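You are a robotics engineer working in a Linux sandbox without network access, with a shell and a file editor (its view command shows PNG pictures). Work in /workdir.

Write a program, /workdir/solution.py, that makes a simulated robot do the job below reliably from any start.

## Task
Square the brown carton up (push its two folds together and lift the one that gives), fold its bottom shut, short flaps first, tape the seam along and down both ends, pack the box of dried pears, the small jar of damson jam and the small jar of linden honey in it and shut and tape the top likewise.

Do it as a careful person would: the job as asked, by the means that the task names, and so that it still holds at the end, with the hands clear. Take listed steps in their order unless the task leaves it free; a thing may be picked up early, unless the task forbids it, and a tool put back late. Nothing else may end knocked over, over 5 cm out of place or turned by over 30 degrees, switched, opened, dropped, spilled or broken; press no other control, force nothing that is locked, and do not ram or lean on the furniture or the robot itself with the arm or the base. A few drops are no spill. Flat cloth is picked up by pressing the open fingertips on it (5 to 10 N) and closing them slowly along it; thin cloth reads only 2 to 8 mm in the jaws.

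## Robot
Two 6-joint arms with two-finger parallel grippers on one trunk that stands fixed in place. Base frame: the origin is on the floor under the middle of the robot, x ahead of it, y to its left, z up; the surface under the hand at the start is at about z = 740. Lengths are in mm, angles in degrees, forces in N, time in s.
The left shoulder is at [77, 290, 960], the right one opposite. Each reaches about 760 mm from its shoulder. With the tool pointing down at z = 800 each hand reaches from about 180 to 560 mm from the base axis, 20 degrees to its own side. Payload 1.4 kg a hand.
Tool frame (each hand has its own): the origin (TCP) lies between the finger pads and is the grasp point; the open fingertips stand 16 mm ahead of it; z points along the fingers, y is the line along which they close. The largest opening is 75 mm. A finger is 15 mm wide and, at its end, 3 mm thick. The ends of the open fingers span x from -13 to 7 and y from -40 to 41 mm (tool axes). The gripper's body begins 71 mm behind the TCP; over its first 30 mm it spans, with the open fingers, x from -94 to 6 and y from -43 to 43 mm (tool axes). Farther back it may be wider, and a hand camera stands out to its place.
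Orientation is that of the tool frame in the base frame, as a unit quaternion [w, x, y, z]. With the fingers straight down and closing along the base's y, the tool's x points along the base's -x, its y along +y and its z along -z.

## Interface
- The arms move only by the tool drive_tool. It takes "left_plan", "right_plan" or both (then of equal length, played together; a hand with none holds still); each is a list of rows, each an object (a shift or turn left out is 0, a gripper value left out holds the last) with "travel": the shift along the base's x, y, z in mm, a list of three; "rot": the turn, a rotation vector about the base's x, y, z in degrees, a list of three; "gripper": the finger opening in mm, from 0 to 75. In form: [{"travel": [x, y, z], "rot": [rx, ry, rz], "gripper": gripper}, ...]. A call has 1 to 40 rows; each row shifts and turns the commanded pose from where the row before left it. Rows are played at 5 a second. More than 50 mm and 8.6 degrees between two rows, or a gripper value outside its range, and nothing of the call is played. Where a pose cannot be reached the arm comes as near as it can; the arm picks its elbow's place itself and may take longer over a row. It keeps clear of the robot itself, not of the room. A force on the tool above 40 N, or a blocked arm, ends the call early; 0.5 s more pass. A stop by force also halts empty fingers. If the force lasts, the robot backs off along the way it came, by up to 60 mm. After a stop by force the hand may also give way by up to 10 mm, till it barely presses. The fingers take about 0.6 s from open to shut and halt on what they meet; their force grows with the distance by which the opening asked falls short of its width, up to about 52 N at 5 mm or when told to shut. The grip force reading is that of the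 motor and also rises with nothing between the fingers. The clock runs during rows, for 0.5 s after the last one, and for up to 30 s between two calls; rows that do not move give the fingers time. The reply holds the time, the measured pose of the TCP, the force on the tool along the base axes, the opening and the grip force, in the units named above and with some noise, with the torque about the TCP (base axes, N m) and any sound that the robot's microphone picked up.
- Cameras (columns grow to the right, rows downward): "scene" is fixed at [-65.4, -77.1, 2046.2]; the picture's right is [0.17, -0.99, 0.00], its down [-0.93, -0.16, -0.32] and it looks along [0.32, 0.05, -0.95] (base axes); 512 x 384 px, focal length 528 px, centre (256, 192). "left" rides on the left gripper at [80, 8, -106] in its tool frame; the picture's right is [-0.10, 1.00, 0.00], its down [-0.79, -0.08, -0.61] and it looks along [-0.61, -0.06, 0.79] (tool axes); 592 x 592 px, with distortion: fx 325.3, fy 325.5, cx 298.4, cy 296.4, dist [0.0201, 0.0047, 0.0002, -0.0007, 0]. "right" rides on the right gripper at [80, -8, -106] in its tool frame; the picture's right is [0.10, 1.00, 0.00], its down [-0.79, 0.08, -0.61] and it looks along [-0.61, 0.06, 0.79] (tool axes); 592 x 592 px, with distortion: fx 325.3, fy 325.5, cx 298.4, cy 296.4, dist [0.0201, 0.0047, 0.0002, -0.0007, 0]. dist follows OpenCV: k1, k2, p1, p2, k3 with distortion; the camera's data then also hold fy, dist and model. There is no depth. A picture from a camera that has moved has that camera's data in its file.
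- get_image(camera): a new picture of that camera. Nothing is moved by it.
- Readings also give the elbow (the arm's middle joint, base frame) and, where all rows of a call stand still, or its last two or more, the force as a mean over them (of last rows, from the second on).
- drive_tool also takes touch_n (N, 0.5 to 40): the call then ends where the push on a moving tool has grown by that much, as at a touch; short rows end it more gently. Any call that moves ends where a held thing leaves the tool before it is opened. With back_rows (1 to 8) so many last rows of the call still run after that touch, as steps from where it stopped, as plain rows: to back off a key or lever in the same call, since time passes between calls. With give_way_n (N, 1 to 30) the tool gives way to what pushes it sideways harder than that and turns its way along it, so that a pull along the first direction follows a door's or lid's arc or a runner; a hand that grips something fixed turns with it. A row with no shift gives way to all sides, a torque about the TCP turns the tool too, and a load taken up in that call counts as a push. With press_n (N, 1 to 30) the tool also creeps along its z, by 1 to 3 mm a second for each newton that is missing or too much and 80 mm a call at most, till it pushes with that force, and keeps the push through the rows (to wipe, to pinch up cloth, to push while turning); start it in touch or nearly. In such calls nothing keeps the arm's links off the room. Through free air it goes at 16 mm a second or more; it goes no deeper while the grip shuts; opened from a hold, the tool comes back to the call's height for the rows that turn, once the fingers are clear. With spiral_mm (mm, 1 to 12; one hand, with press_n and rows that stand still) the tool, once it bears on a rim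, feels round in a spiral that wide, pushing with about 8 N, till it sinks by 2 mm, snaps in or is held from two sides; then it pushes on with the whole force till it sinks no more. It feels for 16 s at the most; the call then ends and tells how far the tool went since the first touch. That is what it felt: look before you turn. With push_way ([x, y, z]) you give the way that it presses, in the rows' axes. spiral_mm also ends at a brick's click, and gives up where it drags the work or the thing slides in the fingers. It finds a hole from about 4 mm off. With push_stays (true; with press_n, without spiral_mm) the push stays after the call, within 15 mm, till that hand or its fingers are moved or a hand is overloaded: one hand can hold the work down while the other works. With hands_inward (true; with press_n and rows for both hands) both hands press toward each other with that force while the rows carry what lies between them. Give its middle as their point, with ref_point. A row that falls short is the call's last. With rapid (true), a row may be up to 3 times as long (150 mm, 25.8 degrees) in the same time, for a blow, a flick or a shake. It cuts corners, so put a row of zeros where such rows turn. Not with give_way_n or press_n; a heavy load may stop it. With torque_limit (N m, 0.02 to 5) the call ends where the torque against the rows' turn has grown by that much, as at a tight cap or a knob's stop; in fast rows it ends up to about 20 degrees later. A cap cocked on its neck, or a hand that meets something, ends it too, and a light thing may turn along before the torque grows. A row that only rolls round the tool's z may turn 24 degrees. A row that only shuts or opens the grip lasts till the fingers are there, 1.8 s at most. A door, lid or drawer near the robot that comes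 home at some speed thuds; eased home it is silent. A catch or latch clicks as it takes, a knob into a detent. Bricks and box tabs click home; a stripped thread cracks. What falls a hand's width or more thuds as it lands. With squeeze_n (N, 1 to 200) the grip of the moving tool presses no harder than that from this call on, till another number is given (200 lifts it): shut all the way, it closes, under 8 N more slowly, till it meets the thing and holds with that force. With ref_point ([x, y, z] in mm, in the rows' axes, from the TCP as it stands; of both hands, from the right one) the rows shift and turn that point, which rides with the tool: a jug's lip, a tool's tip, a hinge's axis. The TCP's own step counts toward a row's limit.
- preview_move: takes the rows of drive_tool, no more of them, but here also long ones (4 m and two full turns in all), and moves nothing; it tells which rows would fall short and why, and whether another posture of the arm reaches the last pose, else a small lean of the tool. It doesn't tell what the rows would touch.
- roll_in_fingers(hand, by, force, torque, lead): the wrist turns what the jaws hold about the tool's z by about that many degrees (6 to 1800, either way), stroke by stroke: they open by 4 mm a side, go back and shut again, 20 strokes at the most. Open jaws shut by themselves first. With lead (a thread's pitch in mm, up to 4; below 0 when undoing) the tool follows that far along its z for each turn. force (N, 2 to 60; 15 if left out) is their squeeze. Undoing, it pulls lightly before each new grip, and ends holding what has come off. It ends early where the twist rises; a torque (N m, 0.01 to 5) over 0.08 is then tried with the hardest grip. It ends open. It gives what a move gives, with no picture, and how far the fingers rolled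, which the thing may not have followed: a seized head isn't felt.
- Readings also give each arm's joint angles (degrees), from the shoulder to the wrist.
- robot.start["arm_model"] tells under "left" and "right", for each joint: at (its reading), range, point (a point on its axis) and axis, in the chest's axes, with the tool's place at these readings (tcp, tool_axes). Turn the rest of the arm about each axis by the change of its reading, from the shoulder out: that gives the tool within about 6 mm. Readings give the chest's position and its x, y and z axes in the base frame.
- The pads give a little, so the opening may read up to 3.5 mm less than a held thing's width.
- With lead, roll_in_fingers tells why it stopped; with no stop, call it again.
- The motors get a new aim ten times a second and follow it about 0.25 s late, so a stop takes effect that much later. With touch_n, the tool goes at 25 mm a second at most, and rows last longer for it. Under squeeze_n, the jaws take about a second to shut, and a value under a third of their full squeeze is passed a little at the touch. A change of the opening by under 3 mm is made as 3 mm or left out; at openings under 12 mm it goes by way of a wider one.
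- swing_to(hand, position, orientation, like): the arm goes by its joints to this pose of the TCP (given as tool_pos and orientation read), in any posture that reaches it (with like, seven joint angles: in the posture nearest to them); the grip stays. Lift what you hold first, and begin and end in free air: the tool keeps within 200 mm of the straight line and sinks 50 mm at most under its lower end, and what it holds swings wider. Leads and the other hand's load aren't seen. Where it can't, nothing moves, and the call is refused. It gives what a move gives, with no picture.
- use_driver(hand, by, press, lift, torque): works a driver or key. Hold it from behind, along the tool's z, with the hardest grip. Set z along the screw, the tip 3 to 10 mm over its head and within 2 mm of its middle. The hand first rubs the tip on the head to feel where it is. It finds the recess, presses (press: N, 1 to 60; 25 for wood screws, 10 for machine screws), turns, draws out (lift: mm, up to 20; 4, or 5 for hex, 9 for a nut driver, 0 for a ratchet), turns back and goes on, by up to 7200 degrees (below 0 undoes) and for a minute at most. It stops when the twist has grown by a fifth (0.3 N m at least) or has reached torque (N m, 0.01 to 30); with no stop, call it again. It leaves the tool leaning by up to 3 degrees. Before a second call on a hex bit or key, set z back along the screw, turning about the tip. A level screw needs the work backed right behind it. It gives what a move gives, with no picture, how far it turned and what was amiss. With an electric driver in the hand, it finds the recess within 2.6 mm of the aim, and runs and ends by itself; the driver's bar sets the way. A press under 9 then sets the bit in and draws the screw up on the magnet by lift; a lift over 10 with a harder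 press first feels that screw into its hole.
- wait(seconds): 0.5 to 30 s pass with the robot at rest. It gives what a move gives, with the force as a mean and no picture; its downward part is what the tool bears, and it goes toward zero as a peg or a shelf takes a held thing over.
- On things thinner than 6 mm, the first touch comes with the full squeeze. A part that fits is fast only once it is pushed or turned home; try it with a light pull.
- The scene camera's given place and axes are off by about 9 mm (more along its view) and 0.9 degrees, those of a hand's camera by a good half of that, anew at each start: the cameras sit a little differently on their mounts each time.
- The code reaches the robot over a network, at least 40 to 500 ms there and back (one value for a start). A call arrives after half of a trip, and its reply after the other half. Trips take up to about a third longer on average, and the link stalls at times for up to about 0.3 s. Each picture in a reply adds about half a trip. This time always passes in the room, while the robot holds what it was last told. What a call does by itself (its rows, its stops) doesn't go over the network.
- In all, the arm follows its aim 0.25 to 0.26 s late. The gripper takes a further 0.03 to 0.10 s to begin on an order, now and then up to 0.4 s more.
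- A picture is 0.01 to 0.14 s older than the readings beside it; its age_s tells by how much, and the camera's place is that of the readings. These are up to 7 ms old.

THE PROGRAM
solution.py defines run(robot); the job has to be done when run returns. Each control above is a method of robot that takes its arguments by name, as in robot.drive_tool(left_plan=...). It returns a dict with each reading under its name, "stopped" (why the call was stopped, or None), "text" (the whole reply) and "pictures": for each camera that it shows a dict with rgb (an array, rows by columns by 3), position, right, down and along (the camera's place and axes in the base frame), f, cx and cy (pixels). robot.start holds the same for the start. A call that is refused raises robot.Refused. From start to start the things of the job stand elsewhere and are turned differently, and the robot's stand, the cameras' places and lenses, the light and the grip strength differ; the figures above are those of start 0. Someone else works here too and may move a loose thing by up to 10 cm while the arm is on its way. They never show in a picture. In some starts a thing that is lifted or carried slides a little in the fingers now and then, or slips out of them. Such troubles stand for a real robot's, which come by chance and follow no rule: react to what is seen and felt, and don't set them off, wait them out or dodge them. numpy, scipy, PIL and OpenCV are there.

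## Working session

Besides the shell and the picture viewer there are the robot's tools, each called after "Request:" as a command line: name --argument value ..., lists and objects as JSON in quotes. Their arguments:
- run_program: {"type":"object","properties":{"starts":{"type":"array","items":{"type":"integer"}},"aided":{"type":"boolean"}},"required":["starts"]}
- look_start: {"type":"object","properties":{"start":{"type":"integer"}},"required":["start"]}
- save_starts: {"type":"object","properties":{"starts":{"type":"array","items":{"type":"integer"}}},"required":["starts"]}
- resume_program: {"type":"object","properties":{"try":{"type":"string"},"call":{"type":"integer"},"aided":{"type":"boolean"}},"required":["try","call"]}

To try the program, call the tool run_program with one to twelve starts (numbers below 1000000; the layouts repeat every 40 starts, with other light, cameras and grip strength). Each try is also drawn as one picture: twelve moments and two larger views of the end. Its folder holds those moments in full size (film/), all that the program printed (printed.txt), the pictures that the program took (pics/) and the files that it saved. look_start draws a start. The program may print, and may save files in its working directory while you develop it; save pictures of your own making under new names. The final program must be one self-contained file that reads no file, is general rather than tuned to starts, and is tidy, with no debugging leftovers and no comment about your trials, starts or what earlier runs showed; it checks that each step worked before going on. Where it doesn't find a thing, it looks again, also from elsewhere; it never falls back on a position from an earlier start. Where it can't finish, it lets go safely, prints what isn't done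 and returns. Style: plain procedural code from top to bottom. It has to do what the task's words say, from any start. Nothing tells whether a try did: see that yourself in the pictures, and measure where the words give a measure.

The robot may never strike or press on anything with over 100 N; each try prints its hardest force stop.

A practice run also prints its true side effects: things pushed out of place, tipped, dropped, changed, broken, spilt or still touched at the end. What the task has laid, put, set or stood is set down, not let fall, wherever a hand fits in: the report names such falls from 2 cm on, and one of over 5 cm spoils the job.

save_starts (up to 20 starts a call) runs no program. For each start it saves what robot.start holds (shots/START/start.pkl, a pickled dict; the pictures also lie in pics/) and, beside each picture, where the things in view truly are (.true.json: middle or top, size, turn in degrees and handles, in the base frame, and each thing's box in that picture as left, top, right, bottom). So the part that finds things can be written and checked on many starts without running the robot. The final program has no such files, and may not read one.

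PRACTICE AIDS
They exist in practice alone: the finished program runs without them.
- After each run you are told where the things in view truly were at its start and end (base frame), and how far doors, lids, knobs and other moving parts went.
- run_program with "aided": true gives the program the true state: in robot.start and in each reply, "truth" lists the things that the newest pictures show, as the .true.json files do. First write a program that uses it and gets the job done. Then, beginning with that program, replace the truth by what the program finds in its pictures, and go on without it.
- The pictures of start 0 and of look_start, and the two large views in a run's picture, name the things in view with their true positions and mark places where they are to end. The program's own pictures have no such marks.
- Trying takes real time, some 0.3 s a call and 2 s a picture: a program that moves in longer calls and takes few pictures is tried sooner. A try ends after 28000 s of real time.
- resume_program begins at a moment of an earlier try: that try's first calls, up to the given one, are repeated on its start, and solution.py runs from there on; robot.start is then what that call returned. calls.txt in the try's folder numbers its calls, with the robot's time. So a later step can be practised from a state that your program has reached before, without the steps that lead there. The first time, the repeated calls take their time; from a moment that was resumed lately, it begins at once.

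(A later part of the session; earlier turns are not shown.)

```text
Not done: taping one half of the bottom, taping the other half of the bottom, turning the carton over, packing the box of dried pears, packing the jar of damson jam, packing the jar of linden honey, folding the top, taping one half of the top, taping the other half of the top, putting the tape gun back.

start 327: the program ran to its end; ended at 1641 s after 813 calls; force stops 0; side effects: none; picture: runs/130_start327/film.png
truly, at the start (base frame, mm): box of dried pears middle [562.0, 67.0, 770.0], turned -156.0 degrees; brown carton inside top [483.0, -165.0, 813.0], turned -121.0 degrees; small jar of damson jam middle [403.0, -20.0, 776.0], turned -113.0 degrees; small jar of linden honey middle [437.0, 141.0, 776.0], turned 146.0 degrees; brown carton back bottom flap middle [375.0, -264.0, 751.0], turned to 0.0 degrees (shut 90.0, open 0.0); brown carton front bottom flap middle [447.0, -144.0, 742.0], turned to 0.0 degrees (shut 90.0, open 0.0); brown carton back wall middle [450.0, -308.0, 751.0], turned to 178.0 degrees (shut 90.0, open 0.0); brown carton left bottom flap middle [465.0, -120.0, 748.0], turned to 0.0 degrees (shut 90.0, open 0.0); brown carton left wall middle [536.0, -162.0, 748.0], turned to 2.0 degrees (shut 90.0, open 0.0); brown carton back top flap middle [524.0, -352.0, 751.0], turned to 0.0 degrees (shut 90.0, open 0.0); folded green t-shirt middle [427.0, 640.0, 771.0], turned -89.0 degrees; folded blue t-shirt middle [430.0, 644.0, 750.0], turned -91.0 degrees; brown carton front top flap middle [595.0, -232.0, 742.0], turned to 0.0 degrees (shut 90.0, open 0.0); brown carton left top flap middle [607.0, -204.0, 748.0], turned to 0.0 degrees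 (shut 90.0, open 0.0)
truly, at the end (base frame, mm): brown carton middle [480.0, -29.0, 792.0], turned -54.0 degrees; brown carton back top flap middle [395.0, -95.0, 843.0], turned to 90.3 degrees (shut 90.0, open 0.0); brown carton back wall middle [366.0, -116.0, 792.0], turned to 92.0 degrees (shut 90.0, open 0.0); brown carton right top flap middle [461.0, -127.0, 839.0], turned to 90.0 degrees (shut 90.0, open 0.0); brown carton right wall middle [482.0, -155.0, 792.0], turned to 88.0 degrees (shut 90.0, open 0.0); brown carton front top flap middle [451.0, -49.0, 843.0], turned to 90.3 degrees (shut 90.0, open 0.0); brown carton back bottom flap middle [395.0, -95.0, 742.0], turned to 90.0 degrees (shut 90.0, open 0.0); brown carton left top flap middle [385.0, -18.0, 839.0], turned to 90.0 degrees (shut 90.0, open 0.0); brown carton left wall middle [363.0, 10.0, 792.0], turned to 88.0 degrees (shut 90.0, open 0.0); folded green t-shirt middle [427.0, 640.0, 771.0], turned -89.0 degrees; folded blue t-shirt middle [430.0, 644.0, 750.0], turned -91.0 degrees; red tape gun middle [554.0, -586.0, 769.0], turned 1.0 degrees
truly, parts that move: brown carton back bottom flap turns from 90 (shut) to 0 (open) degrees: 0 at the start, -7.8 to 90.3 on the way, 90 at the end; brown carton front bottom flap turns from 90 (shut) to 0 (open) degrees: 0 at the start, -1.9 to 90.3 on the way, 90 at the end; brown carton back wall turns from 90 (shut) to 0 (open) degrees: 178 at the start, 45 to 178 on the way, 92 at the end; brown carton left bottom flap turns from 90 (shut) to 0 (open) degrees: 0 at the start, -0.8 to 117.8 on the way, 89.7 at the end; brown carton left wall turns from 90 (shut) to 0 (open) degrees: 2 at the start, 2 to 135 on the way, 88 at the end;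 brown carton back top flap turns from 90 (shut) to 0 (open) degrees: 0 at the start, -1.1 to 90.4 on the way, 90.3 at the end; brown carton front top flap turns from 90 (shut) to 0 (open) degrees: 0 at the start, -1.5 to 90.3 on the way, 90.3 at the end; brown carton left top flap turns from 90 (shut) to 0 (open) degrees: 0 at the start, -0.2 to 103.1 on the way, 90 at the end
The carton is packed, shut and taped.

start 328: the program ran to its end; ended at 1539 s after 769 calls; force stops 0; side effects: none; picture: runs/130_start328/film.png
truly, at the start (base frame, mm): brown carton middle [440.0, -29.0, 742.0], turned -86.0 degrees; box of dried pears middle [616.0, 216.0, 770.0], turned 36.0 degrees; brown carton inside top [396.0, -32.0, 813.0], turned -86.0 degrees; small jar of damson jam middle [384.0, 267.0, 776.0], turned -138.0 degrees; small jar of linden honey middle [500.0, 174.0, 776.0], turned -139.0 degrees; brown carton front bottom flap middle [354.0, -35.0, 742.0], turned to 0.0 degrees (shut 90.0, open 0.0); brown carton back bottom flap middle [363.0, -174.0, 751.0], turned to 0.0 degrees (shut 90.0, open 0.0); brown carton left bottom flap middle [356.0, -4.0, 748.0], turned to 0.0 degrees (shut 90.0, open 0.0); brown carton back wall middle [449.0, -169.0, 751.0], turned to 178.0 degrees (shut 90.0, open 0.0); brown carton left wall middle [438.0, 1.0, 748.0], turned to 2.0 degrees (shut 90.0, open 0.0); brown carton left top flap middle [521.0, 6.0, 748.0], turned to 0.0 degrees (shut 90.0, open 0.0); brown carton front top flap middle [526.0, -24.0, 742.0], turned to 0.0 degrees (shut 90.0, open 0.0); brown carton back top flap middle [535.0, -163.0, 751.0], turned to 0.0 degrees (shut 90.0, open 0.0); red tape gun middle [506.0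, -392.0, 769.0], turned 32.0 degrees
truly, at the end (base frame, mm): brown carton middle [483.0, -22.0, 792.0], turned -54.0 degrees; brown carton back top flap middle [400.0, -91.0, 843.0], turned to 90.3 degrees (shut 90.0, open 0.0); brown carton back wall middle [371.0, -112.0, 792.0], turned to 92.6 degrees (shut 90.0, open 0.0); brown carton right top flap middle [465.0, -121.0, 839.0], turned to 90.0 degrees (shut 90.0, open 0.0); red tape gun middle [505.0, -386.0, 769.0], turned 33.0 degrees; brown carton right wall middle [487.0, -149.0, 792.0], turned to 87.4 degrees (shut 90.0, open 0.0); brown carton front top flap middle [454.0, -43.0, 843.0], turned to 90.3 degrees (shut 90.0, open 0.0); brown carton back bottom flap middle [400.0, -91.0, 742.0], turned to 90.0 degrees (shut 90.0, open 0.0); brown carton left top flap middle [389.0, -13.0, 839.0], turned to 90.0 degrees (shut 90.0, open 0.0); brown carton left wall middle [367.0, 15.0, 792.0], turned to 87.4 degrees (shut 90.0, open 0.0)
truly, parts that move: brown carton front bottom flap turns from 90 (shut) to 0 (open) degrees: 0 at the start, -2.5 to 90.3 on the way, 90 at the end; brown carton back bottom flap turns from 90 (shut) to 0 (open) degrees: 0 at the start, -7.5 to 90.3 on the way, 90 at the end; brown carton left bottom flap turns from 90 (shut) to 0 (open) degrees: 0 at the start, -1.2 to 121.2 on the way, 89.7 at the end; brown carton back wall turns from 90 (shut) to 0 (open) degrees: 178 at the start, 45 to 178 on the way, 92.6 at the end; brown carton left wall turns from 90 (shut) to 0 (open) degrees: 2 at the start, 2 to 135 on the way, 87.4 at the end; brown carton left top flap turns from 90 (shut) to 0 (open) degrees: 0 at the start, 0 to 104.2 on the way, 90 at the end; brown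 carton front top flap turns from 90 (shut) to 0 (open) degrees: 0 at the start, -1.5 to 90.3 on the way, 90.3 at the end; brown carton back top flap turns from 90 (shut) to 0 (open) degrees: 0 at the start, -1.1 to 90.4 on the way, 90.3 at the end
The carton is packed, shut and taped.

start 329: the program ran to its end; ended at 1811 s after 1002 calls; force stops 0; side effects: none; picture: runs/130_start329/film.png
truly, at the start (base frame, mm): brown carton middle [428.0, -276.0, 742.0], turned -106.0 degrees; box of dried pears middle [387.0, 136.0, 770.0], turned -24.0 degrees; brown carton inside top [386.0, -264.0, 813.0], turned -106.0 degrees; small jar of damson jam middle [369.0, 47.0, 776.0], turned -90.0 degrees; small jar of linden honey middle [519.0, -48.0, 776.0], turned -52.0 degrees; brown carton left bottom flap middle [357.0, -225.0, 748.0], turned to 0.0 degrees (shut 90.0, open 0.0); brown carton front bottom flap middle [345.0, -253.0, 742.0], turned to 0.0 degrees (shut 90.0, open 0.0); brown carton left wall middle [437.0, -248.0, 748.0], turned to 2.0 degrees (shut 90.0, open 0.0); brown carton back bottom flap middle [307.0, -387.0, 751.0], turned to 0.0 degrees (shut 90.0, open 0.0); brown carton back wall middle [390.0, -411.0, 751.0], turned to 178.0 degrees (shut 90.0, open 0.0); brown carton left top flap middle [516.0, -270.0, 748.0], turned to 0.0 degrees (shut 90.0, open 0.0); brown carton front top flap middle [511.0, -300.0, 742.0], turned to 0.0 degrees (shut 90.0, open 0.0); brown carton back top flap middle [473.0, -435.0, 751.0], turned to 0.0 degrees (shut 90.0, open 0.0); red tape gun middle [395.0, -625.0, 769.0], turned 2.0 degrees; carton leaflet middle [732.0, -215.0, 873.0], turned -95.0 degrees
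truly, at the end (base frame, mm): brown carton middle [472.0, -33.0, 861.0], turned 125.0 degrees; box of dried pears middle [288.0, 307.0, 770.0], turned -57.0 degrees; brown carton inside top [413.0, -75.0, 906.0], turned 125.0 degrees; small jar of damson jam middle [391.0, 330.0, 776.0], turned -47.0 degrees; small jar of linden honey middle [458.0, 260.0, 776.0], turned -20.0 degrees; brown carton back wall middle [352.0, -113.0, 861.0], turned to 91.9 degrees (shut 90.0, open 0.0); brown carton back bottom flap middle [381.0, -92.0, 912.0], turned to 90.2 degrees (shut 90.0, open 0.0); brown carton left bottom flap middle [451.0, -126.0, 908.0], turned to 89.9 degrees (shut 90.0, open 0.0); brown carton left wall middle [471.0, -156.0, 861.0], turned to 88.1 degrees (shut 90.0, open 0.0); brown carton back top flap middle [352.0, -113.0, 775.0], turned to 0.3 degrees (shut 90.0, open 0.0); brown carton front bottom flap middle [443.0, -54.0, 912.0], turned to 90.3 degrees (shut 90.0, open 0.0); brown carton left top flap middle [471.0, -156.0, 779.0], turned to 1.2 degrees (shut 90.0, open 0.0); red tape gun middle [519.0, -513.0, 767.0], turned 160.0 degrees; brown carton right bottom flap middle [373.0, -20.0, 908.0], turned to 89.9 degrees (shut 90.0, open 0.0); brown carton right wall middle [353.0, 10.0, 861.0], turned to 88.1 degrees (shut 90.0, open 0.0); brown carton right top flap middle [353.0, 10.0, 779.0], turned to -0.0 degrees (shut 90.0, open 0.0)
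truly, parts that move: brown carton left bottom flap turns from 90 (shut) to 0 (open) degrees: 0 at the start, -0.4 to 117.6 on the way, 89.9 at the end; brown carton front bottom flap turns from 90 (shut) to 0 (open) degrees: 0 at the start, -1.5 to 90.4 on the way, 90.3 at the end; brown carton left wall turns from 90 (shut) to 0 (open) degrees: 2 at the start, 2 to 135 on the way, 88.1 at the end; brown carton back bottom flap turns from 90 (shut) to 0 (open) degrees: 0 at the start, -7.6 to 90.3 on the way, 90.2 at the end; brown carton back wall turns from 90 (shut) to 0 (open) degrees: 178 at the start, 45 to 178 on the way, 91.9 at the end; brown carton left top flap turns from 90 (shut) to 0 (open) degrees: 0 at the start, 0 to 2.2 on the way, 1.2 at the end; brown carton front top flap turns from 90 (shut) to 0 (open) degrees: 0 at the start, -1.7 to 3.3 on the way, 1.6 at the end; brown carton back top flap turns from 90 (shut) to 0 (open) degrees: 0 at the start, -1 to 2.8 on the way, 0.3 at the end
Trouble in taping one half of the bottom: the tape did not stick all along.
Trouble in taping one half of the bottom: the tape did not stick all along.
Trouble in taping one half of the bottom: a move was stopped (stopped in row 1 (right hand): the held thing left the tool; the commanded pose is now the measured one).
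Trouble in taping the other half of the bottom: the right hand cannot reach [ 554. -248. 1088.].
The right hand could not be drawn back: a move was stopped (stopped in row 10 (right hand): the held thing left the tool; the commanded pose is now the measured one).
Trouble in taping the other half of the bottom: a move was stopped (stopped in row 13 (right hand): the held thing left the tool; the commanded pose is now the measured one).
Trouble in taping the other half of the bottom: the gun could not be taken hold of.
Trouble in taping the other half of the bottom: the gun could not be taken hold of.
Not done: taping the other half of the bottom, turning the carton over, packing the box of dried pears, packing the jar of damson jam, packing the jar of linden honey, folding the top, taping one half of the top, taping the other half of the top, putting the tape gun back.

start 330: the program ran to its end; ended at 1602 s after 797 calls; force stops 0; side effects: none; picture: runs/130_start330/film.png
truly, at the start (base frame, mm): brown carton middle [501.0, -150.0, 742.0], turned -41.0 degrees; box of dried pears middle [529.0, 256.0, 770.0], turned 144.0 degrees; brown carton inside top [471.0, -184.0, 813.0], turned -41.0 degrees; small jar of damson jam middle [353.0, 96.0, 776.0], turned 94.0 degrees; small jar of linden honey middle [546.0, 64.0, 776.0], turned 143.0 degrees; brown carton left bottom flap middle [423.0, -192.0, 748.0], turned to 0.0 degrees (shut 90.0, open 0.0); brown carton front bottom flap middle [443.0, -215.0, 742.0], turned to 0.0 degrees (shut 90.0, open 0.0); brown carton left wall middle [478.0, -130.0, 748.0], turned to 2.0 degrees (shut 90.0, open 0.0); brown carton back bottom flap middle [548.0, -308.0, 751.0], turned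 to 0.0 degrees (shut 90.0, open 0.0); brown carton left top flap middle [533.0, -69.0, 748.0], turned to 0.0 degrees (shut 90.0, open 0.0); brown carton front top flap middle [558.0, -86.0, 742.0], turned to 0.0 degrees (shut 90.0, open 0.0); brown carton back wall middle [605.0, -243.0, 751.0], turned to 178.0 degrees (shut 90.0, open 0.0); brown carton back top flap middle [663.0, -178.0, 751.0], turned to 0.0 degrees (shut 90.0, open 0.0); red tape gun middle [541.0, -498.0, 769.0], turned 6.0 degrees
truly, at the end (base frame, mm): brown carton middle [479.0, -26.0, 792.0], turned -56.0 degrees; brown carton back top flap middle [393.0, -91.0, 843.0], turned to 90.0 degrees (shut 90.0, open 0.0); brown carton right top flap middle [456.0, -124.0, 839.0], turned to 89.9 degrees (shut 90.0, open 0.0); brown carton back wall middle [363.0, -111.0, 792.0], turned to 92.7 degrees (shut 90.0, open 0.0); brown carton right wall middle [477.0, -153.0, 792.0], turned to 87.3 degrees (shut 90.0, open 0.0); brown carton front top flap middle [449.0, -46.0, 843.0], turned to 90.2 degrees (shut 90.0, open 0.0); brown carton back bottom flap middle [393.0, -91.0, 742.0], turned to 90.0 degrees (shut 90.0, open 0.0); brown carton left top flap middle [385.0, -12.0, 839.0], turned to 89.9 degrees (shut 90.0, open 0.0); red tape gun middle [537.0, -496.0, 769.0], turned 7.0 degrees; brown carton left wall middle [364.0, 16.0, 792.0], turned to 87.3 degrees (shut 90.0, open 0.0)
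truly, parts that move: brown carton left bottom flap turns from 90 (shut) to 0 (open) degrees: 0 at the start, -0.3 to 118.7 on the way, 89.7 at the end; brown carton front bottom flap turns from 90 (shut) to 0 (open) degrees: 0 at the start, -3 to 90.4 on the way, 90 at the end; brown carton left wall turns from 90 (shut) to 0 (open) degrees: 2 at the start, 2 to 135 on the way, 87.3 at the end; brown carton back bottom flap turns from 90 (shut) to 0 (open) degrees: 0 at the start, -9 to 90.3 on the way, 90 at the end; brown carton left top flap turns from 90 (shut) to 0 (open) degrees: 0 at the start, -0.4 to 100.6 on the way, 89.9 at the end; brown carton front top flap turns from 90 (shut) to 0 (open) degrees: 0 at the start, -1.5 to 90.3 on the way, 90.2 at the end; brown carton back wall turns from 90 (shut) to 0 (open) degrees: 178 at the start, 45 to 178 on the way, 92.7 at the end; brown carton back top flap turns from 90 (shut) to 0 (open) degrees: 0 at the start, -1.3 to 90.3 on the way, 90 at the end
The carton is packed, shut and taped.

start 332: the program ran to its end; ended at 1679 s after 816 calls; force stops 0; side effects: none; picture: runs/130_start332/film.png
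truly, at the start (base frame, mm): brown carton middle [520.0, -95.0, 742.0], turned -101.0 degrees; box of dried pears middle [531.0, 216.0, 770.0], turned 70.0 degrees; brown carton inside top [476.0, -86.0, 813.0], turned -101.0 degrees; small jar of damson jam middle [394.0, 151.0, 776.0], turned -3.0 degrees; small jar of linden honey middle [517.0, 109.0, 776.0], turned -107.0 degrees; brown carton back bottom flap middle [408.0, -215.0, 751.0], turned to 0.0 degrees (shut 90.0, open 0.0); brown carton front bottom flap middle [435.0, -78.0, 742.0], turned to 0.0 degrees (shut 90.0, open 0.0); brown carton left bottom flap middle [445.0, -49.0, 748.0], turned to 0.0 degrees (shut 90.0, open 0.0); brown carton back wall middle [493.0, -232.0, 751.0], turned to 178.0 degrees (shut 90.0, open 0.0); brown carton left wall middle [526.0, -65.0, 748.0], turned to 2.0 degrees (shut 90.0, open 0.0); brown carton back top flap middle [577.0, -249.0, 751.0], turned to 0.0 degrees (shut 90.0, open 0.0); brown carton left top flap middle [607.0, -81.0, 748.0], turned to 0.0 degrees (shut 90.0, open 0.0); brown carton front top flap middle [604.0, -111.0, 742.0], turned to 0.0 degrees (shut 90.0, open 0.0); red tape gun middle [497.0, -446.0, 769.0], turned 32.0 degrees
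truly, at the end (base frame, mm): brown carton middle [482.0, -23.0, 792.0], turned -55.0 degrees; brown carton back top flap middle [398.0, -91.0, 843.0], turned to 90.2 degrees (shut 90.0, open 0.0); brown carton back wall middle [369.0, -112.0, 792.0], turned to 92.7 degrees (shut 90.0, open 0.0); brown carton right top flap middle [462.0, -122.0, 839.0], turned to 89.9 degrees (shut 90.0, open 0.0); red tape gun middle [494.0, -444.0, 769.0], turned 34.0 degrees; brown carton right wall middle [484.0, -150.0, 792.0], turned to 87.3 degrees (shut 90.0, open 0.0); brown carton front top flap middle [453.0, -44.0, 843.0], turned to 90.2 degrees (shut 90.0, open 0.0); brown carton back bottom flap middle [398.0, -91.0, 742.0], turned to 90.0 degrees (shut 90.0, open 0.0); brown carton left top flap middle [388.0, -13.0, 839.0], turned to 89.9 degrees (shut 90.0, open 0.0); brown carton left wall middle [366.0, 15.0, 792.0], turned to 87.3 degrees (shut 90.0, open 0.0)
truly, parts that move: brown carton back bottom flap turns from 90 (shut) to 0 (open) degrees: 0 at the start, -7.5 to 90.3 on the way, 90 at the end; brown carton front bottom flap turns from 90 (shut) to 0 (open) degrees: 0 at the start, -1.5 to 90.3 on the way, 90 at the end; brown carton left bottom flap turns from 90 (shut) to 0 (open) degrees: 0 at the start, -1.1 to 113.3 on the way, 89.7 at the end; brown carton back wall turns from 90 (shut) to 0 (open) degrees: 178 at the start, 45.2 to 178 on the way, 92.7 at the end; brown carton left wall turns from 90 (shut) to 0 (open) degrees: 2 at the start, 2 to 134.8 on the way, 87.3 at the end; brown carton back top flap turns from 90 (shut) to 0 (open) degrees: 0 at the start, -0.9 to 90.4 on the way, 90.2 at the end; brown carton left top flap turns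 from 90 (shut) to 0 (open) degrees: 0 at the start, 0 to 102.2 on the way, 89.9 at the end; brown carton front top flap turns from 90 (shut) to 0 (open) degrees: 0 at the start, -1.8 to 90.3 on the way, 90.2 at the end
The carton is packed, shut and taped.

start 333: the program ran to its end; ended at 1171 s after 541 calls; force stops 0; side effects: none; picture: runs/130_start333/film.png
truly, at the start (base frame, mm): brown carton middle [415.0, -145.0, 742.0], turned -4.0 degrees; box of dried pears middle [614.0, 228.0, 770.0], turned 126.0 degrees; brown carton inside top [412.0, -189.0, 813.0], turned -4.0 degrees; small jar of damson jam middle [387.0, 84.0, 776.0], turned 5.0 degrees; small jar of linden honey middle [531.0, 111.0, 776.0], turned -128.0 degrees; brown carton left wall middle [385.0, -143.0, 748.0], turned to 2.0 degrees (shut 90.0, open 0.0); brown carton left bottom flap middle [380.0, -225.0, 748.0], turned to 0.0 degrees (shut 90.0, open 0.0); brown carton left top flap middle [390.0, -60.0, 748.0], turned to 0.0 degrees (shut 90.0, open 0.0); brown carton front bottom flap middle [409.0, -231.0, 742.0], turned to 0.0 degrees (shut 90.0, open 0.0); brown carton front top flap middle [420.0, -58.0, 742.0], turned to 0.0 degrees (shut 90.0, open 0.0); brown carton back wall middle [554.0, -153.0, 751.0], turned to 178.0 degrees (shut 90.0, open 0.0); brown carton back bottom flap middle [549.0, -239.0, 751.0], turned to 0.0 degrees (shut 90.0, open 0.0); brown carton back top flap middle [560.0, -67.0, 751.0], turned to 0.0 degrees (shut 90.0, open 0.0); folded green t-shirt middle [477.0, 740.0, 771.0], turned -89.0 degrees; brown carton right top flap middle [589.0, -73.0, 744.0], turned to -0.0 degrees (shut 90.0, open 0.0); folded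 blue t-shirt middle [480.0, 744.0, 750.0], turned -91.0 degrees
truly, at the end (base frame, mm): brown carton middle [353.0, 59.0, 792.0], turned 54.0 degrees; box of dried pears middle [400.0, 29.0, 774.0], turned -35.0 degrees; small jar of damson jam middle [427.0, 393.0, 776.0], turned 54.0 degrees; small jar of linden honey middle [334.0, 293.0, 776.0], turned -107.0 degrees; brown carton left top flap middle [353.0, -62.0, 875.0], turned to 1.2 degrees (shut 90.0, open 0.0); brown carton front top flap middle [352.0, 60.0, 879.0], turned to -0.9 degrees (shut 90.0, open 0.0); brown carton right top flap middle [472.0, 102.0, 875.0], turned to 0.0 degrees (shut 90.0, open 0.0); red tape gun middle [417.0, -555.0, 769.0], turned 41.0 degrees; brown carton left wall middle [353.0, -63.0, 792.0], turned to 87.3 degrees (shut 90.0, open 0.0); brown carton right wall middle [473.0, 102.0, 792.0], turned to 87.3 degrees (shut 90.0, open 0.0); brown carton back top flap middle [472.0, -20.0, 879.0], turned to 0.8 degrees (shut 90.0, open 0.0); brown carton right bottom flap middle [453.0, 72.0, 746.0], turned to 89.8 degrees (shut 90.0, open 0.0); brown carton left bottom flap middle [372.0, -33.0, 746.0], turned to 89.8 degrees (shut 90.0, open 0.0); brown carton front bottom flap middle [382.0, 38.0, 742.0], turned to 90.1 degrees (shut 90.0, open 0.0); brown carton back wall middle [472.0, -20.0, 792.0], turned to 92.7 degrees (shut 90.0, open 0.0); brown carton back bottom flap middle [444.0, 1.0, 742.0], turned to 90.1 degrees (shut 90.0, open 0.0)
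truly, parts that move: brown carton left wall turns from 90 (shut) to 0 (open) degrees: 2 at the start, 2 to 135 on the way, 87.3 at the end; brown carton left bottom flap turns from 90 (shut) to 0 (open) degrees: 0 at the start, -1.1 to 117.1 on the way, 89.8 at the end; brown carton left top flap turns from 90 (shut) to 0 (open) degrees: 0 at the start, 0 to 1.9 on the way, 1.2 at the end; brown carton front bottom flap turns from 90 (shut) to 0 (open) degrees: 0 at the start, -2.7 to 90.4 on the way, 90.1 at the end; brown carton front top flap turns from 90 (shut) to 0 (open) degrees: 0 at the start, -0.9 to 2.8 on the way, -0.9 at the end; brown carton back wall turns from 90 (shut) to 0 (open) degrees: 178 at the start, 45 to 178 on the way, 92.7 at the end; brown carton back bottom flap turns from 90 (shut) to 0 (open) degrees: 0 at the start, -5.8 to 90.3 on the way, 90.1 at the end; brown carton back top flap turns from 90 (shut) to 0 (open) degrees: 0 at the start, -0.5 to 2.7 on the way, 0.8 at the end
Trouble in packing the jar of damson jam: the jar of damson jam is out of reach.
Trouble in packing the jar of damson jam: the jar of damson jam could not be moved out of the way.
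Trouble in packing the jar of damson jam: the jar of damson jam could not be moved out of the way.
Trouble in packing the jar of damson jam: the jar of damson jam could not be moved out of the way.
Not done: packing the jar of damson jam, packing the jar of linden honey, folding the top, taping one half of the top, taping the other half of the top, putting the tape gun back.

start 334: the program ran to its end; ended at 1580 s after 764 calls; force stops 0; side effects: none; picture: runs/130_start334/film.png
truly, at the start (base frame, mm): box of dried pears middle [642.0, 37.0, 770.0], turned 82.0 degrees; brown carton inside top [435.0, -110.0, 813.0], turned -111.0 degrees; small jar of damson jam middle [476.0, 79.0, 776.0], turned 10.0 degrees; small jar of linden honey middle [360.0, 221.0, 776.0], turned 145.0 degrees; brown carton back bottom flap middle [345.0, -225.0, 751.0], turned to 0.0 degrees (shut 90.0, open 0.0); brown carton front bottom flap middle [396.0, -95.0, 742.0], turned to 0.0 degrees (shut 90.0, open 0.0); brown carton left bottom flap middle [411.0, -68.0, 748.0], turned to 0.0 degrees (shut 90.0, open 0.0); brown carton back wall middle [425.0, -257.0, 751.0], turned to 178.0 degrees (shut 90.0, open 0.0); brown carton left wall middle [487.0, -99.0, 748.0], turned to 2.0 degrees (shut 90.0, open 0.0); brown carton back top flap middle [505.0, -288.0, 751.0], turned to 0.0 degrees (shut 90.0, open 0.0); brown carton front top flap middle [557.0, -158.0, 742.0], turned to 0.0 degrees (shut 90.0, open 0.0); brown carton left top flap middle [564.0, -129.0, 748.0], turned to 0.0 degrees (shut 90.0, open 0.0)
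truly, at the end (base frame, mm): brown carton middle [475.0, -33.0, 792.0], turned -59.0 degrees; brown carton back top flap middle [386.0, -94.0, 843.0], turned to 89.8 degrees (shut 90.0, open 0.0); brown carton right top flap middle [448.0, -130.0, 839.0], turned to 89.9 degrees (shut 90.0, open 0.0); brown carton back wall middle [355.0, -113.0, 792.0], turned to 92.7 degrees (shut 90.0, open 0.0); brown carton right wall middle [468.0, -160.0, 792.0], turned to 87.3 degrees (shut 90.0, open 0.0); red tape gun middle [477.0, -512.0, 769.0], turned 16.0 degrees; brown carton front top flap middle [444.0, -51.0, 843.0], turned to 90.2 degrees (shut 90.0, open 0.0); brown carton back bottom flap middle [386.0, -94.0, 742.0], turned to 90.0 degrees (shut 90.0, open 0.0); brown carton left top flap middle [382.0, -15.0, 839.0], turned to 89.9 degrees (shut 90.0, open 0.0); brown carton left wall middle [362.0, 14.0, 792.0], turned to 87.3 degrees (shut 90.0, open 0.0)
truly, parts that move: brown carton back bottom flap turns from 90 (shut) to 0 (open) degrees: 0 at the start, -5.7 to 90.3 on the way, 90 at the end; brown carton front bottom flap turns from 90 (shut) to 0 (open) degrees: 0 at the start, -2.3 to 90.4 on the way, 90 at the end; brown carton left bottom flap turns from 90 (shut) to 0 (open) degrees: 0 at the start, -1.2 to 117.5 on the way, 89.7 at the end; brown carton back wall turns from 90 (shut) to 0 (open) degrees: 178 at the start, 45 to 178 on the way, 92.7 at the end; brown carton left wall turns from 90 (shut) to 0 (open) degrees: 2 at the start, 2 to 135 on the way, 87.3 at the end; brown carton back top flap turns from 90 (shut) to 0 (open) degrees: 0 at the start, -1.1 to 90.4 on the way, 89.8 at the end; brown carton front top flap turns from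 90 (shut) to 0 (open) degrees: 0 at the start, -2.4 to 90.3 on the way, 90.2 at the end; brown carton left top flap turns from 90 (shut) to 0 (open) degrees: 0 at the start, 0 to 106.2 on the way, 89.9 at the end
The carton is packed, shut and taped.

start 336: the program ran to its end; ended at 1901 s after 887 calls; force stops 0; side effects: none; picture: runs/130_start336/film.png
truly, at the start (base frame, mm): box of dried pears middle [673.0, 39.0, 770.0], turned -23.0 degrees; brown carton inside top [541.0, -253.0, 813.0], turned -128.0 degrees; small jar of damson jam middle [499.0, -45.0, 776.0], turned 69.0 degrees; small jar of linden honey middle [589.0, -78.0, 776.0], turned -34.0 degrees; brown carton back bottom flap middle [422.0, -338.0, 751.0], turned to 0.0 degrees (shut 90.0, open 0.0); brown carton right bottom flap middle [406.0, -364.0, 744.0], turned to -0.0 degrees (shut 90.0, open 0.0); brown carton front bottom flap middle [508.0, -228.0, 742.0], turned to 0.0 degrees (shut 90.0, open 0.0); brown carton back wall middle [490.0, -391.0, 751.0], turned to 178.0 degrees (shut 90.0, open 0.0); brown carton left bottom flap middle [529.0, -206.0, 748.0], turned to 0.0 degrees (shut 90.0, open 0.0); brown carton right wall middle [471.0, -415.0, 744.0], turned to 2.0 degrees (shut 90.0, open 0.0); brown carton left wall middle [594.0, -257.0, 748.0], turned to 2.0 degrees (shut 90.0, open 0.0); brown carton back top flap middle [558.0, -444.0, 751.0], turned to 0.0 degrees (shut 90.0, open 0.0); brown carton right top flap middle [536.0, -466.0, 744.0], turned to -0.0 degrees (shut 90.0, open 0.0)
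truly, at the end (base frame, mm): brown carton middle [489.0, -34.0, 792.0], turned -57.0 degrees; brown carton back top flap middle [402.0, -98.0, 843.0], turned to 89.6 degrees (shut 90.0, open 0.0); brown carton back wall middle [372.0, -118.0, 792.0], turned to 92.7 degrees (shut 90.0, open 0.0); brown carton right top flap middle [465.0, -132.0, 839.0], turned to 90.0 degrees (shut 90.0, open 0.0); brown carton right wall middle [486.0, -161.0, 792.0], turned to 87.3 degrees (shut 90.0, open 0.0); brown carton front top flap middle [459.0, -53.0, 843.0], turned to 90.3 degrees (shut 90.0, open 0.0); brown carton back bottom flap middle [402.0, -98.0, 742.0], turned to 90.0 degrees (shut 90.0, open 0.0); brown carton left top flap middle [395.0, -19.0, 839.0], turned to 90.0 degrees (shut 90.0, open 0.0); brown carton left wall middle [374.0, 10.0, 792.0], turned to 87.3 degrees (shut 90.0, open 0.0); folded green t-shirt middle [527.0, 590.0, 771.0], turned -89.0 degrees; folded blue t-shirt middle [530.0, 594.0, 750.0], turned -91.0 degrees
truly, parts that move: brown carton back bottom flap turns from 90 (shut) to 0 (open) degrees: 0 at the start, -5.6 to 90.3 on the way, 90 at the end; brown carton right bottom flap turns from 90 (shut) to 0 (open) degrees: -0 at the start, -0.1 to 107.2 on the way, 89.7 at the end; brown carton front bottom flap turns from 90 (shut) to 0 (open) degrees: 0 at the start, -2.9 to 90.3 on the way, 90 at the end; brown carton back wall turns from 90 (shut) to 0 (open) degrees: 178 at the start, 45 to 178 on the way, 92.7 at the end; brown carton left bottom flap turns from 90 (shut) to 0 (open) degrees: 0 at the start, -1.1 to 113.8 on the way, 89.7 at the end; brown carton right wall turns from 90 (shut) to 0 (open) degrees: 2 at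 the start, 2 to 135 on the way, 87.3 at the end; brown carton left wall turns from 90 (shut) to 0 (open) degrees: 2 at the start, 2 to 135 on the way, 87.3 at the end; brown carton back top flap turns from 90 (shut) to 0 (open) degrees: 0 at the start, -1.3 to 90.4 on the way, 89.6 at the end
The carton is packed, shut and taped.

start 337: the program ran to its end; ended at 1894 s after 839 calls; force stops 0; side effects: none; picture: runs/130_start337/film.png
truly, at the start (base frame, mm): brown carton middle [440.0, -113.0, 742.0], turned -105.0 degrees; box of dried pears middle [401.0, 171.0, 770.0], turned -69.0 degrees; brown carton inside top [397.0, -102.0, 813.0], turned -105.0 degrees; small jar of damson jam middle [236.0, 20.0, 776.0], turned 177.0 degrees; small jar of linden honey middle [221.0, 231.0, 776.0], turned 170.0 degrees; brown carton left bottom flap middle [368.0, -63.0, 748.0], turned to 0.0 degrees (shut 90.0, open 0.0); brown carton back bottom flap middle [321.0, -226.0, 751.0], turned to 0.0 degrees (shut 90.0, open 0.0); brown carton right bottom flap middle [317.0, -256.0, 744.0], turned to -0.0 degrees (shut 90.0, open 0.0); brown carton front bottom flap middle [357.0, -91.0, 742.0], turned to 0.0 degrees (shut 90.0, open 0.0); brown carton back wall middle [404.0, -248.0, 751.0], turned to 178.0 degrees (shut 90.0, open 0.0); brown carton left wall middle [448.0, -84.0, 748.0], turned to 2.0 degrees (shut 90.0, open 0.0); brown carton right wall middle [396.0, -278.0, 744.0], turned to 2.0 degrees (shut 90.0, open 0.0); brown carton back top flap middle [487.0, -271.0, 751.0], turned to 0.0 degrees (shut 90.0, open 0.0); brown carton right top flap middle [476.0, -299.0, 744.0], turned to -0.0 degrees (shut 90.0, open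 0.0); brown carton front top flap middle [523.0, -136.0, 742.0], turned to 0.0 degrees (shut 90.0, open 0.0); brown carton left top flap middle [527.0, -105.0, 748.0], turned to 0.0 degrees (shut 90.0, open 0.0)
truly, at the end (base frame, mm): brown carton middle [481.0, -24.0, 792.0], turned -56.0 degrees; brown carton back top flap middle [393.0, -87.0, 843.0], turned to 90.3 degrees (shut 90.0, open 0.0); brown carton back wall middle [364.0, -107.0, 792.0], turned to 91.2 degrees (shut 90.0, open 0.0); brown carton right top flap middle [459.0, -121.0, 839.0], turned to 90.0 degrees (shut 90.0, open 0.0); brown carton right wall middle [480.0, -150.0, 792.0], turned to 88.8 degrees (shut 90.0, open 0.0); red tape gun middle [484.0, -477.0, 769.0], turned 6.0 degrees; brown carton front top flap middle [451.0, -44.0, 843.0], turned to 90.3 degrees (shut 90.0, open 0.0); brown carton back bottom flap middle [393.0, -87.0, 742.0], turned to 90.0 degrees (shut 90.0, open 0.0); brown carton left top flap middle [386.0, -11.0, 839.0], turned to 90.0 degrees (shut 90.0, open 0.0); brown carton left wall middle [365.0, 18.0, 792.0], turned to 88.8 degrees (shut 90.0, open 0.0)
truly, parts that move: brown carton left bottom flap turns from 90 (shut) to 0 (open) degrees: 0 at the start, -0.7 to 116.7 on the way, 89.7 at the end; brown carton back bottom flap turns from 90 (shut) to 0 (open) degrees: 0 at the start, -6.5 to 90.3 on the way, 90 at the end; brown carton right bottom flap turns from 90 (shut) to 0 (open) degrees: -0 at the start, -0 to 106.4 on the way, 89.7 at the end; brown carton front bottom flap turns from 90 (shut) to 0 (open) degrees: 0 at the start, -1.6 to 90.4 on the way, 90 at the end; brown carton back wall turns from 90 (shut) to 0 (open) degrees: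 178 at the start, 45 to 178 on the way, 91.2 at the end; brown carton left wall turns from 90 (shut) to 0 (open) degrees: 2 at the start, 2 to 135 on the way, 88.8 at the end; brown carton right wall turns from 90 (shut) to 0 (open) degrees: 2 at the start, 2 to 135 on the way, 88.8 at the end; brown carton back top flap turns from 90 (shut) to 0 (open) degrees: 0 at the start, -0.3 to 90.3 on the way, 90.3 at the end
The carton is packed, shut and taped.
```

```bash
cd /workdir; sed -n 1,135p dev/f.py
```

```text
# ---------------------------------------------------------------- taping

ROLLER = vec(141.5, -50.5, 29)                       # the gun's roller, in the axes of the lying gun


def gun_grasps(pose, way, places, tilts):
    """Grasps of the gun's handle with the hand's camera behind it (-1), or over its nose as needed for taping (1).

    On an overturned gun, the broad side of the fingers keeps behind the side plate."""
    nose = turn(UP, pose[2]) @ X
    return [grasp_at(pose, vec(along, -18 * ROOM["face"], 7), frame(nose * np.tan(np.radians(tilt)) - UP, way * nose), TIP)
            for along in places for tilt in tilts if ROOM["face"] and (max(way, ROOM["face"]) > 0 or along < tilt - 105)]


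def off_carton(*waypoints):
    """Whether the hand keeps clear of the standing carton."""
    points = np.vstack([HAND @ w["R"].T + w["p"] for w in waypoints]) - spot_of(ROOM["carton"])
    return (np.abs(points @ turn(UP, ROOM["carton"][2])) > (120, 90, ROOM["clear"] - TABLE - 15)).any(1).all()


def gun_stand():
    """Where the gun lies between its uses: clear of the work, and turned so that the right hand can take it for taping."""
    return vec(ROOM["work"] - 5, -550, 42)


def gun_on_end():
    return rolling(vec(ROOM["work"] + 25, -420, -68), 0, 0, 48, 100)


def hold_gun(foot, axes):
    """Note where the gun's foot and axes are in those of the right hand."""
    ROOM["held"], ARM["right"]["load"] = (foot, axes), (3.8, foot + axes @ vec(10, 0, 29))


def lay_gun(robot, goal):
    go(robot, right=holding_gun(goal, 16), speed=70, exact=True)
    go(robot, right=holding_gun(goal, -1), speed=25)
    let_go(robot, "right", 55)
    ROOM["gun"], ROOM["astray"]["gun"] = goal, False


def carry_gun(robot, goal):
    """Carry the held gun close over the table, as far toward a pose as the arm allows, and lay it down."""
    start, angle = ROOM["gun"], wrap(goal[2] - ROOM["gun"][2])
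    courses = [np.linspace(start, (*(start + share * (goal - start))[:2], start[2] + part * whole), 9) + np.outer((0, 2, 3, 3, 3, 3, 3, 2, 0), bow * X)
               for share in (1, 0.6, 0.3) for part in (1, 0.6, 0.3, 0) for whole in (angle, angle - np.copysign(360, angle))
               for bow in (0, 6, 12) if abs(whole) < 250]
    course = max(courses, key=lambda poses: min(2, margin("right", *[holding_gun(p, 18) for p in poses])))
    go(robot, right=[holding_gun(p, 18) for p in course], speed=70, spin=25)
    lay_gun(robot, course[-1])


def nudge_gun(robot):
    """Draw the gun nearer with a fingertip on its roll or behind its handle, or behind its roll if it stands on an edge."""
    pose, ahead = ROOM["gun"], unit(outward("right", ROOM["gun"]))
    across, hub = turn(UP, pose[2]) @ Y, spot_of(pose, ROLL * (1, ROOM["face"], 1) + 55 * UP)
    behind, pull = np.copysign(1, across @ ahead) * across, vec(ROOM["work"] + 10, -470, hub[2]) - hub
    point = spot_of(pose, (-70, -18 * ROOM["face"], 15)) if ROOM["face"] else spot_of(pose, (35, 0, 80)) + 25 * behind
    # A steep finger takes the roll along by its rubber; a flat one reaches farther but has to hook over a rim.
    rims = [hub + 69 * ahead - 10 * UP, spot_of(pose, (-45, -18 * ROOM["face"], 30)) + 24 * behind][:1 + (behind @ ahead > 0.8)]
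    holds = [(dip, 0, hub + 25 * unit(pull)) for dip in (83, 76, 69, 62)] + list(itertools.product(range(52, 20, -6), (90, -90), rims))

    def options():
        for dip, roll, spot in holds if ROOM["face"] else ():
            on, end = (at(spot + share * pull, tool(bearing(ahead), dip, roll), 0, -7 * UP) for share in (0, 0.5 if roll else 0.85))
            yield [moved(on, 35 * UP, 0), *dragging([on, end], 4), moved(end), moved(end, 50 * UP)]
        for dip, roll in itertools.product(range(83, 40, -7), (0, 90 * np.sign(-across @ ahead))):
            start, end = point + (32 + 30 * (behind @ ahead) / np.tan(np.radians(dip))) * behind, point - 85 * unit(behind + 0.7 * ahead)
            yield [at(tip, tool(bearing(ahead), dip, roll), 0) for tip in (start + 50 * UP, start, end, end + 12 * behind + 60 * UP)]

    ROOM["astray"]["gun"] = True
    follow_paths(robot, {"right": first_fit("right", options(), 3)}, TABLE + 260)


def tip_gun(robot):
    """Take the gun that stands on an edge by its roll or handle, lead it to a free place, and lean it over onto its side plate."""
    pose, (hub, roll, handle, corners) = ROOM["gun"], ROOM["lie"]
    pivot, holds = roll * X - 27 * hub, ((roll - 2 * hub, 38), (handle, 6))
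    for swerve, tilt, way, (point, depth) in itertools.product(around(0, -180, 180, 30), around(0, -48, 48, 12), (1, -1), holds):
        R = frame(X * np.tan(np.radians(tilt)) - UP, way * X)
        tcp, start, end = point - depth * R @ UP, vec(*spot_of(pose, pivot)[:2], pose[2]), vec(ROOM["work"] + 30, -460, pose[2] + swerve)
        path = [at(spot_of(p), turn(UP, p[2]) @ turn(np.cross(hub, UP), lean) @ R, spot=(pivot - tcp) @ R)
                for p, lean in ((start, 0), (end - swerve * UP, 0), (end - swerve / 2 * UP, 0), (end, 0), (end, 25), (end, 50))]
        whole = [backed(path[0], 50, 75), *path, backed(path[-1], 50)]
        if cdist(HAND[HAND[:, 2] < -58], (corners - tcp) @ R).min() > 28 and off_carton(*whole) and margin("right", *whole) > 3:
            ROOM["astray"]["gun"] = True
            travel(robot, TABLE + 260, right=whole[0])
            go(robot, right=path[0], speed=28)
            if grip(robot, "right", 0, 30) > 20:
                go(robot, right=path, speed=60, spin=20)
            let_go(robot, "right", ARM["right"]["gap"] / 2 + 37)
            return
    nudge_gun(robot)


def flip_gun(robot):
    """Turn the overturned gun over its nose: it pivots in slack fingers while it leans on the table, and is held fast between."""
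    def tipped(angle, lean, lift):
        cos, sin = np.cos(np.radians(angle)), np.sin(np.radians(angle))
        place = pose - np.interp(angle, (48, 132), (0, 38)) * UP
        W = turn(UP, place[2]) @ turn(X, np.interp(angle, (48, 90, 132), (0, 25, 0)))
        height = 29 * abs(cos) + 12 * sin - (W @ turn(Y, angle) @ (ROLLER * (1, ROOM["face"], 1) - handle))[2] + lift
        return at(spot_of(place, handle * (cos, 1, 0) + height * UP), W @ turn(Y, 21 - lean) @ axes.T, spot=foot + axes @ handle)

    if not pick(robot, "gun", lambda place: gun_grasps(place, -1, (-102,), (21,))):
        raise Trouble("the overturned tape gun is out of reach")
    pose, (foot, axes), handle = ROOM["gun"], ROOM["held"], vec(-110, -18 * ROOM["face"], 29)
    for weight, squeeze, steps in ((2, 6, ((0, 21, 0), (48, 33, 0))), (3.8, 200, ((48, 33, 14), (132, -51, 14))), (2, 6, ((132, -51, 0), (180, -15, 0)))):
        ARM["right"]["load"] = (weight, TIP)
        grip(robot, "right", 0, squeeze)
        go(robot, right=[tipped(*step) for step in np.linspace(*steps, 7)], speed=70, spin=25)
        dbg('tipped')
    let_go(robot, "right", 55)


def move_gun(robot, goal):
    """Bring the lying gun to a pose, the right way up."""
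    def grasps(pose):
        ways = gun_grasps(pose, -1, (-60, -80, -100), around(15, -15, 45, 6)) + gun_grasps(pose, 1, (-52, -80), around(1, -23, 13, 6))
        return sorted(filter(off_carton, ways), key=lambda w: -min(4, margin("right", carried(w, pose, aim), carried(w, pose, aim, 18))) // 4)

    if ROOM["astray"].get("gun"):
        seek_gun(robot)
    for _ in range(12):
        aim = goal if ROOM["face"] > 0 else vec(400, -458, -99)
        if not ROOM["face"]:
            tip_gun(robot)
        elif length((ROOM["gun"] - aim)[:2]) < 22 and abs(wrap(ROOM["gun"][2] - aim[2])) < 7:
            if ROOM["face"] > 0:
                return
            flip_gun(robot)
        elif pick(robot, "gun", grasps):
            carry_gun(robot, aim)
```

```bash
cd /workdir; sed -n 200,330p dev/d.py
```

```text
def seek(robot, name):
    """Look for a thing that is not where it was, first round that place and then all over the table."""
    if name == "gun":
        seek_gun(robot)
        return
    seen = find_good(look(robot, spot_of(ROOM[name]), 380, 55, ("left",)), name)
    for target in (vec(400, 200, TABLE), vec(550, 50, TABLE), vec(330, -50, TABLE), vec(550, -400, TABLE)):
        if seen is None:
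            seen = find_good(look(robot, target, 420, 43), name)
    if seen is None:
        raise Trouble("the %s was not found again" % name)
    ROOM[name] = seen


def backed(w, distance, grip=None):
    return moved(w, -distance * w["R"] @ UP, grip)


def grasp_at(pose, point, R, pad, opening=75):
    """A grasp that puts the tool's point `pad` on a point of a thing; the waypoint's spot is the thing's foot."""
    return at(spot_of(pose), R, opening, spot=pad + R.T @ (spot_of(pose) - spot_of(pose, point)))


def carried(grasp, pose, goal, lift=0, grip=None):
    """The waypoint that puts a thing, taken at a pose with this grasp, at another pose."""
    return at(spot_of(goal, lift * UP), turn(UP, goal[2] - pose[2]) @ grasp["R"], grip, spot=grasp["spot"])


def choose_grasp(hand, name, grasps, spare=0):
    """The first grasp that the hand can reach clear of other things, or None."""
    for w in grasps:
        way_in = w, backed(w, 60, w["grip"])
        if margin(hand, *way_in, moved(w, 25 * UP)) > 5 + spare and min(hand_room(hand, step, name) for step in way_in) > 3 + spare:
            return w
    return None


def pick(robot, name, grasps, toppled=False):
    """Take hold of a thing after a last look at it; gives the grasp, or None if none is within reach."""
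    hand, width, weight, squeeze = ("right", 21, 3.8, 200) if name == "gun" else ("left", 44, 1.3, 25 if GOODS[name][1] is LID else 12)
    for _ in range(7):
        planned = choose_grasp(hand, name, grasps(ROOM[name]))
        if planned is None:
            return None
        travel(robot, ROOM["clear"], **{hand: backed(planned, 60, 75)})
        views, close = [take(robot, hand)], near(ROOM[name], 130)
        if toppled:
            seen = fit_toppled(views + ROOM["views"], name, ROOM[name])[0]
        else:
            seen = find_gun(views, close) if name == "gun" else find_good(views, name, close)
        if seen is None:
            seek(robot, name)
            continue
        ROOM[name] = seen
        w = min(grasps(seen), key=lambda w: length(turn_between(w["R"], planned["R"])) + length(w["p"] - planned["p"]), default=None)
        if w is None or length(w["p"] - planned["p"]) > 12 or length(turn_between(w["R"], planned["R"])) > 8:
            continue
        go(robot, **{hand: backed(w, 30, w["grip"])}, speed=80, exact=True)
        go(robot, **{hand: w}, speed=50, exact=True)
        if abs(grip(robot, hand, 0, squeeze) - width) < 5:
            ARM[hand].update(load=(weight, w["spot"]), taken=w)
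            ROOM["held"], ROOM["astray"][name] = (w["spot"], w["R"].T @ turn(UP, seen[2])), True
            dbg_pick(name)
            return w
        grip(robot, hand, 75)
        go(robot, **{hand: backed(w, 60)}, speed=80)
    raise Trouble("the %s could not be taken hold of" % name)


def let_go(robot, hand, opening):
    w = moved(ARM[hand]["goal"], max(0, off_goal(hand)[2] - 4) * UP)
    ARM[hand]["load"] = (0, TIP)
    go(robot, **{hand: w})
    grip(robot, hand, opening)
    go(robot, **{hand: backed(w, 50)}, speed=70)


def loose_grasps(name, pose):
    """Ways to take one of the goods with the left hand, the steepest first."""
    ahead = bearing(outward("left", pose))
    if GOODS[name][1] is LID:
        return [grasp_at(pose, 66 * UP, tool(ahead + aside, dip), vec(-1, 0, 5))
                for dip in around(90, 26, 122) for aside in (0, 30, -30, 60, -60)]
    return [grasp_at(pose, 47 * UP, tool(pose[2] + end, dip), vec(0, 0, 0)) for dip in around(90, 50, 122) for end in (0, 180)]


def packing_grasps(name, pose):
    """Grasps from straight above that leave the hand's body room between the open flaps."""
    if GOODS[name][1] is LID:
        return [grasp_at(pose, 66 * UP, tool(bearing(outward("left", pose)) + aside, 90), vec(-1, 0, 7)) for aside in around(0, -90, 90, 15)]
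    return [grasp_at(pose, vec(-30 * end, 0, 44), tool(pose[2] + 90 - 90 * end, 90), TIP, 66) for end in (1, -1)]


def parked(name, pose, ready, spare=0):
    """Whether a thing is out of the way of the work and, if it is to be ready, can be taken for packing."""
    discs, line = footprint(name, pose), np.interp(ROOM["left"], (330, 390), (198, 232))
    return ((discs[:, 1] - discs[:, 2]).min() > line + spare and room_round(discs, name) > 8 + spare
            and (not ready or choose_grasp("left", name, packing_grasps(name, pose), spare / 2) is not None))


def hinders_box(name, pose):
    """Whether a jar would stand close to the box while that cannot be taken where it is."""
    box = ROOM[BOX]
    return name != BOX and box is not None and length((pose - box)[:2]) < 175 and choose_grasp("left", BOX, loose_grasps(BOX, box)) is None


def ways_to_park(name, grasp):
    """Waypoints that take a held thing to free places at the left; a narrow table's near end is kept for the box."""
    pose, first = ROOM[name], max(290, ROOM["near"] + 33)
    kept = 140 * (ROOM["left"] < 335 and name != BOX and ROOM[BOX] is not None)
    spots = sorted(block(np.arange(first + kept, 630, 8), np.arange(min(400, ROOM["left"] - 33), 230, -7), (0,)), key=lambda p: p[0] - p[1] / 5)
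    wishes = (np.interp(ROOM["left"] - first, (-30, 100), (18, 45)), True), (18, True), (18, False)
    for (gap, ready), (x, y, _), aside in itertools.product(wishes, spots, around(0, -60, 60, 20)):
        goal = vec(x, y, pose[2] + bearing(outward("left", (x, y))) - bearing(outward("left", pose)) + aside)
        discs, down = footprint(name, goal), carried(grasp, pose, goal)
        if (inside_table(discs, 32).all() and room_round(discs, name) > gap
                and margin("left", down) > 4 and margin("left", backed(down, 50)) > -2
                and min(hand_room("left", backed(down, far, 65), name) for far in (0, 50)) > 8 and parked(name, goal, ready, 10)
                and not (gap > 18 and hinders_box(name, goal))):
            course = np.linspace(pose, goal, 15)
            low = min(min(room_round(footprint(name, p), name), hand_room("left", carried(grasp, pose, p, 15, 46), name)) for p in course) > 20
            yield [raised("left", carried(grasp, pose, p, 25 if low else 95), 0) for p in course[::7]] + [moved(down, 12 * UP)]


def slide_box(robot):
    """Slide the box to where it can be taken, with a fingertip on its top and mostly along its length so that it does not tip."""
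    seek(robot, BOX)
    pose, ahead = ROOM[BOX], outward("left", ROOM[BOX])
    wanted = -unit(ahead) if pose[0] > 330 else unit(2 * X + Y)
    along, across = (np.sign(way @ wanted) * way for way in turn(UP, pose[2]).T[:2])
    postures = [(90, 0), (98, 0), *itertools.product(range(70, 20, -7), (-90, 90))]
```

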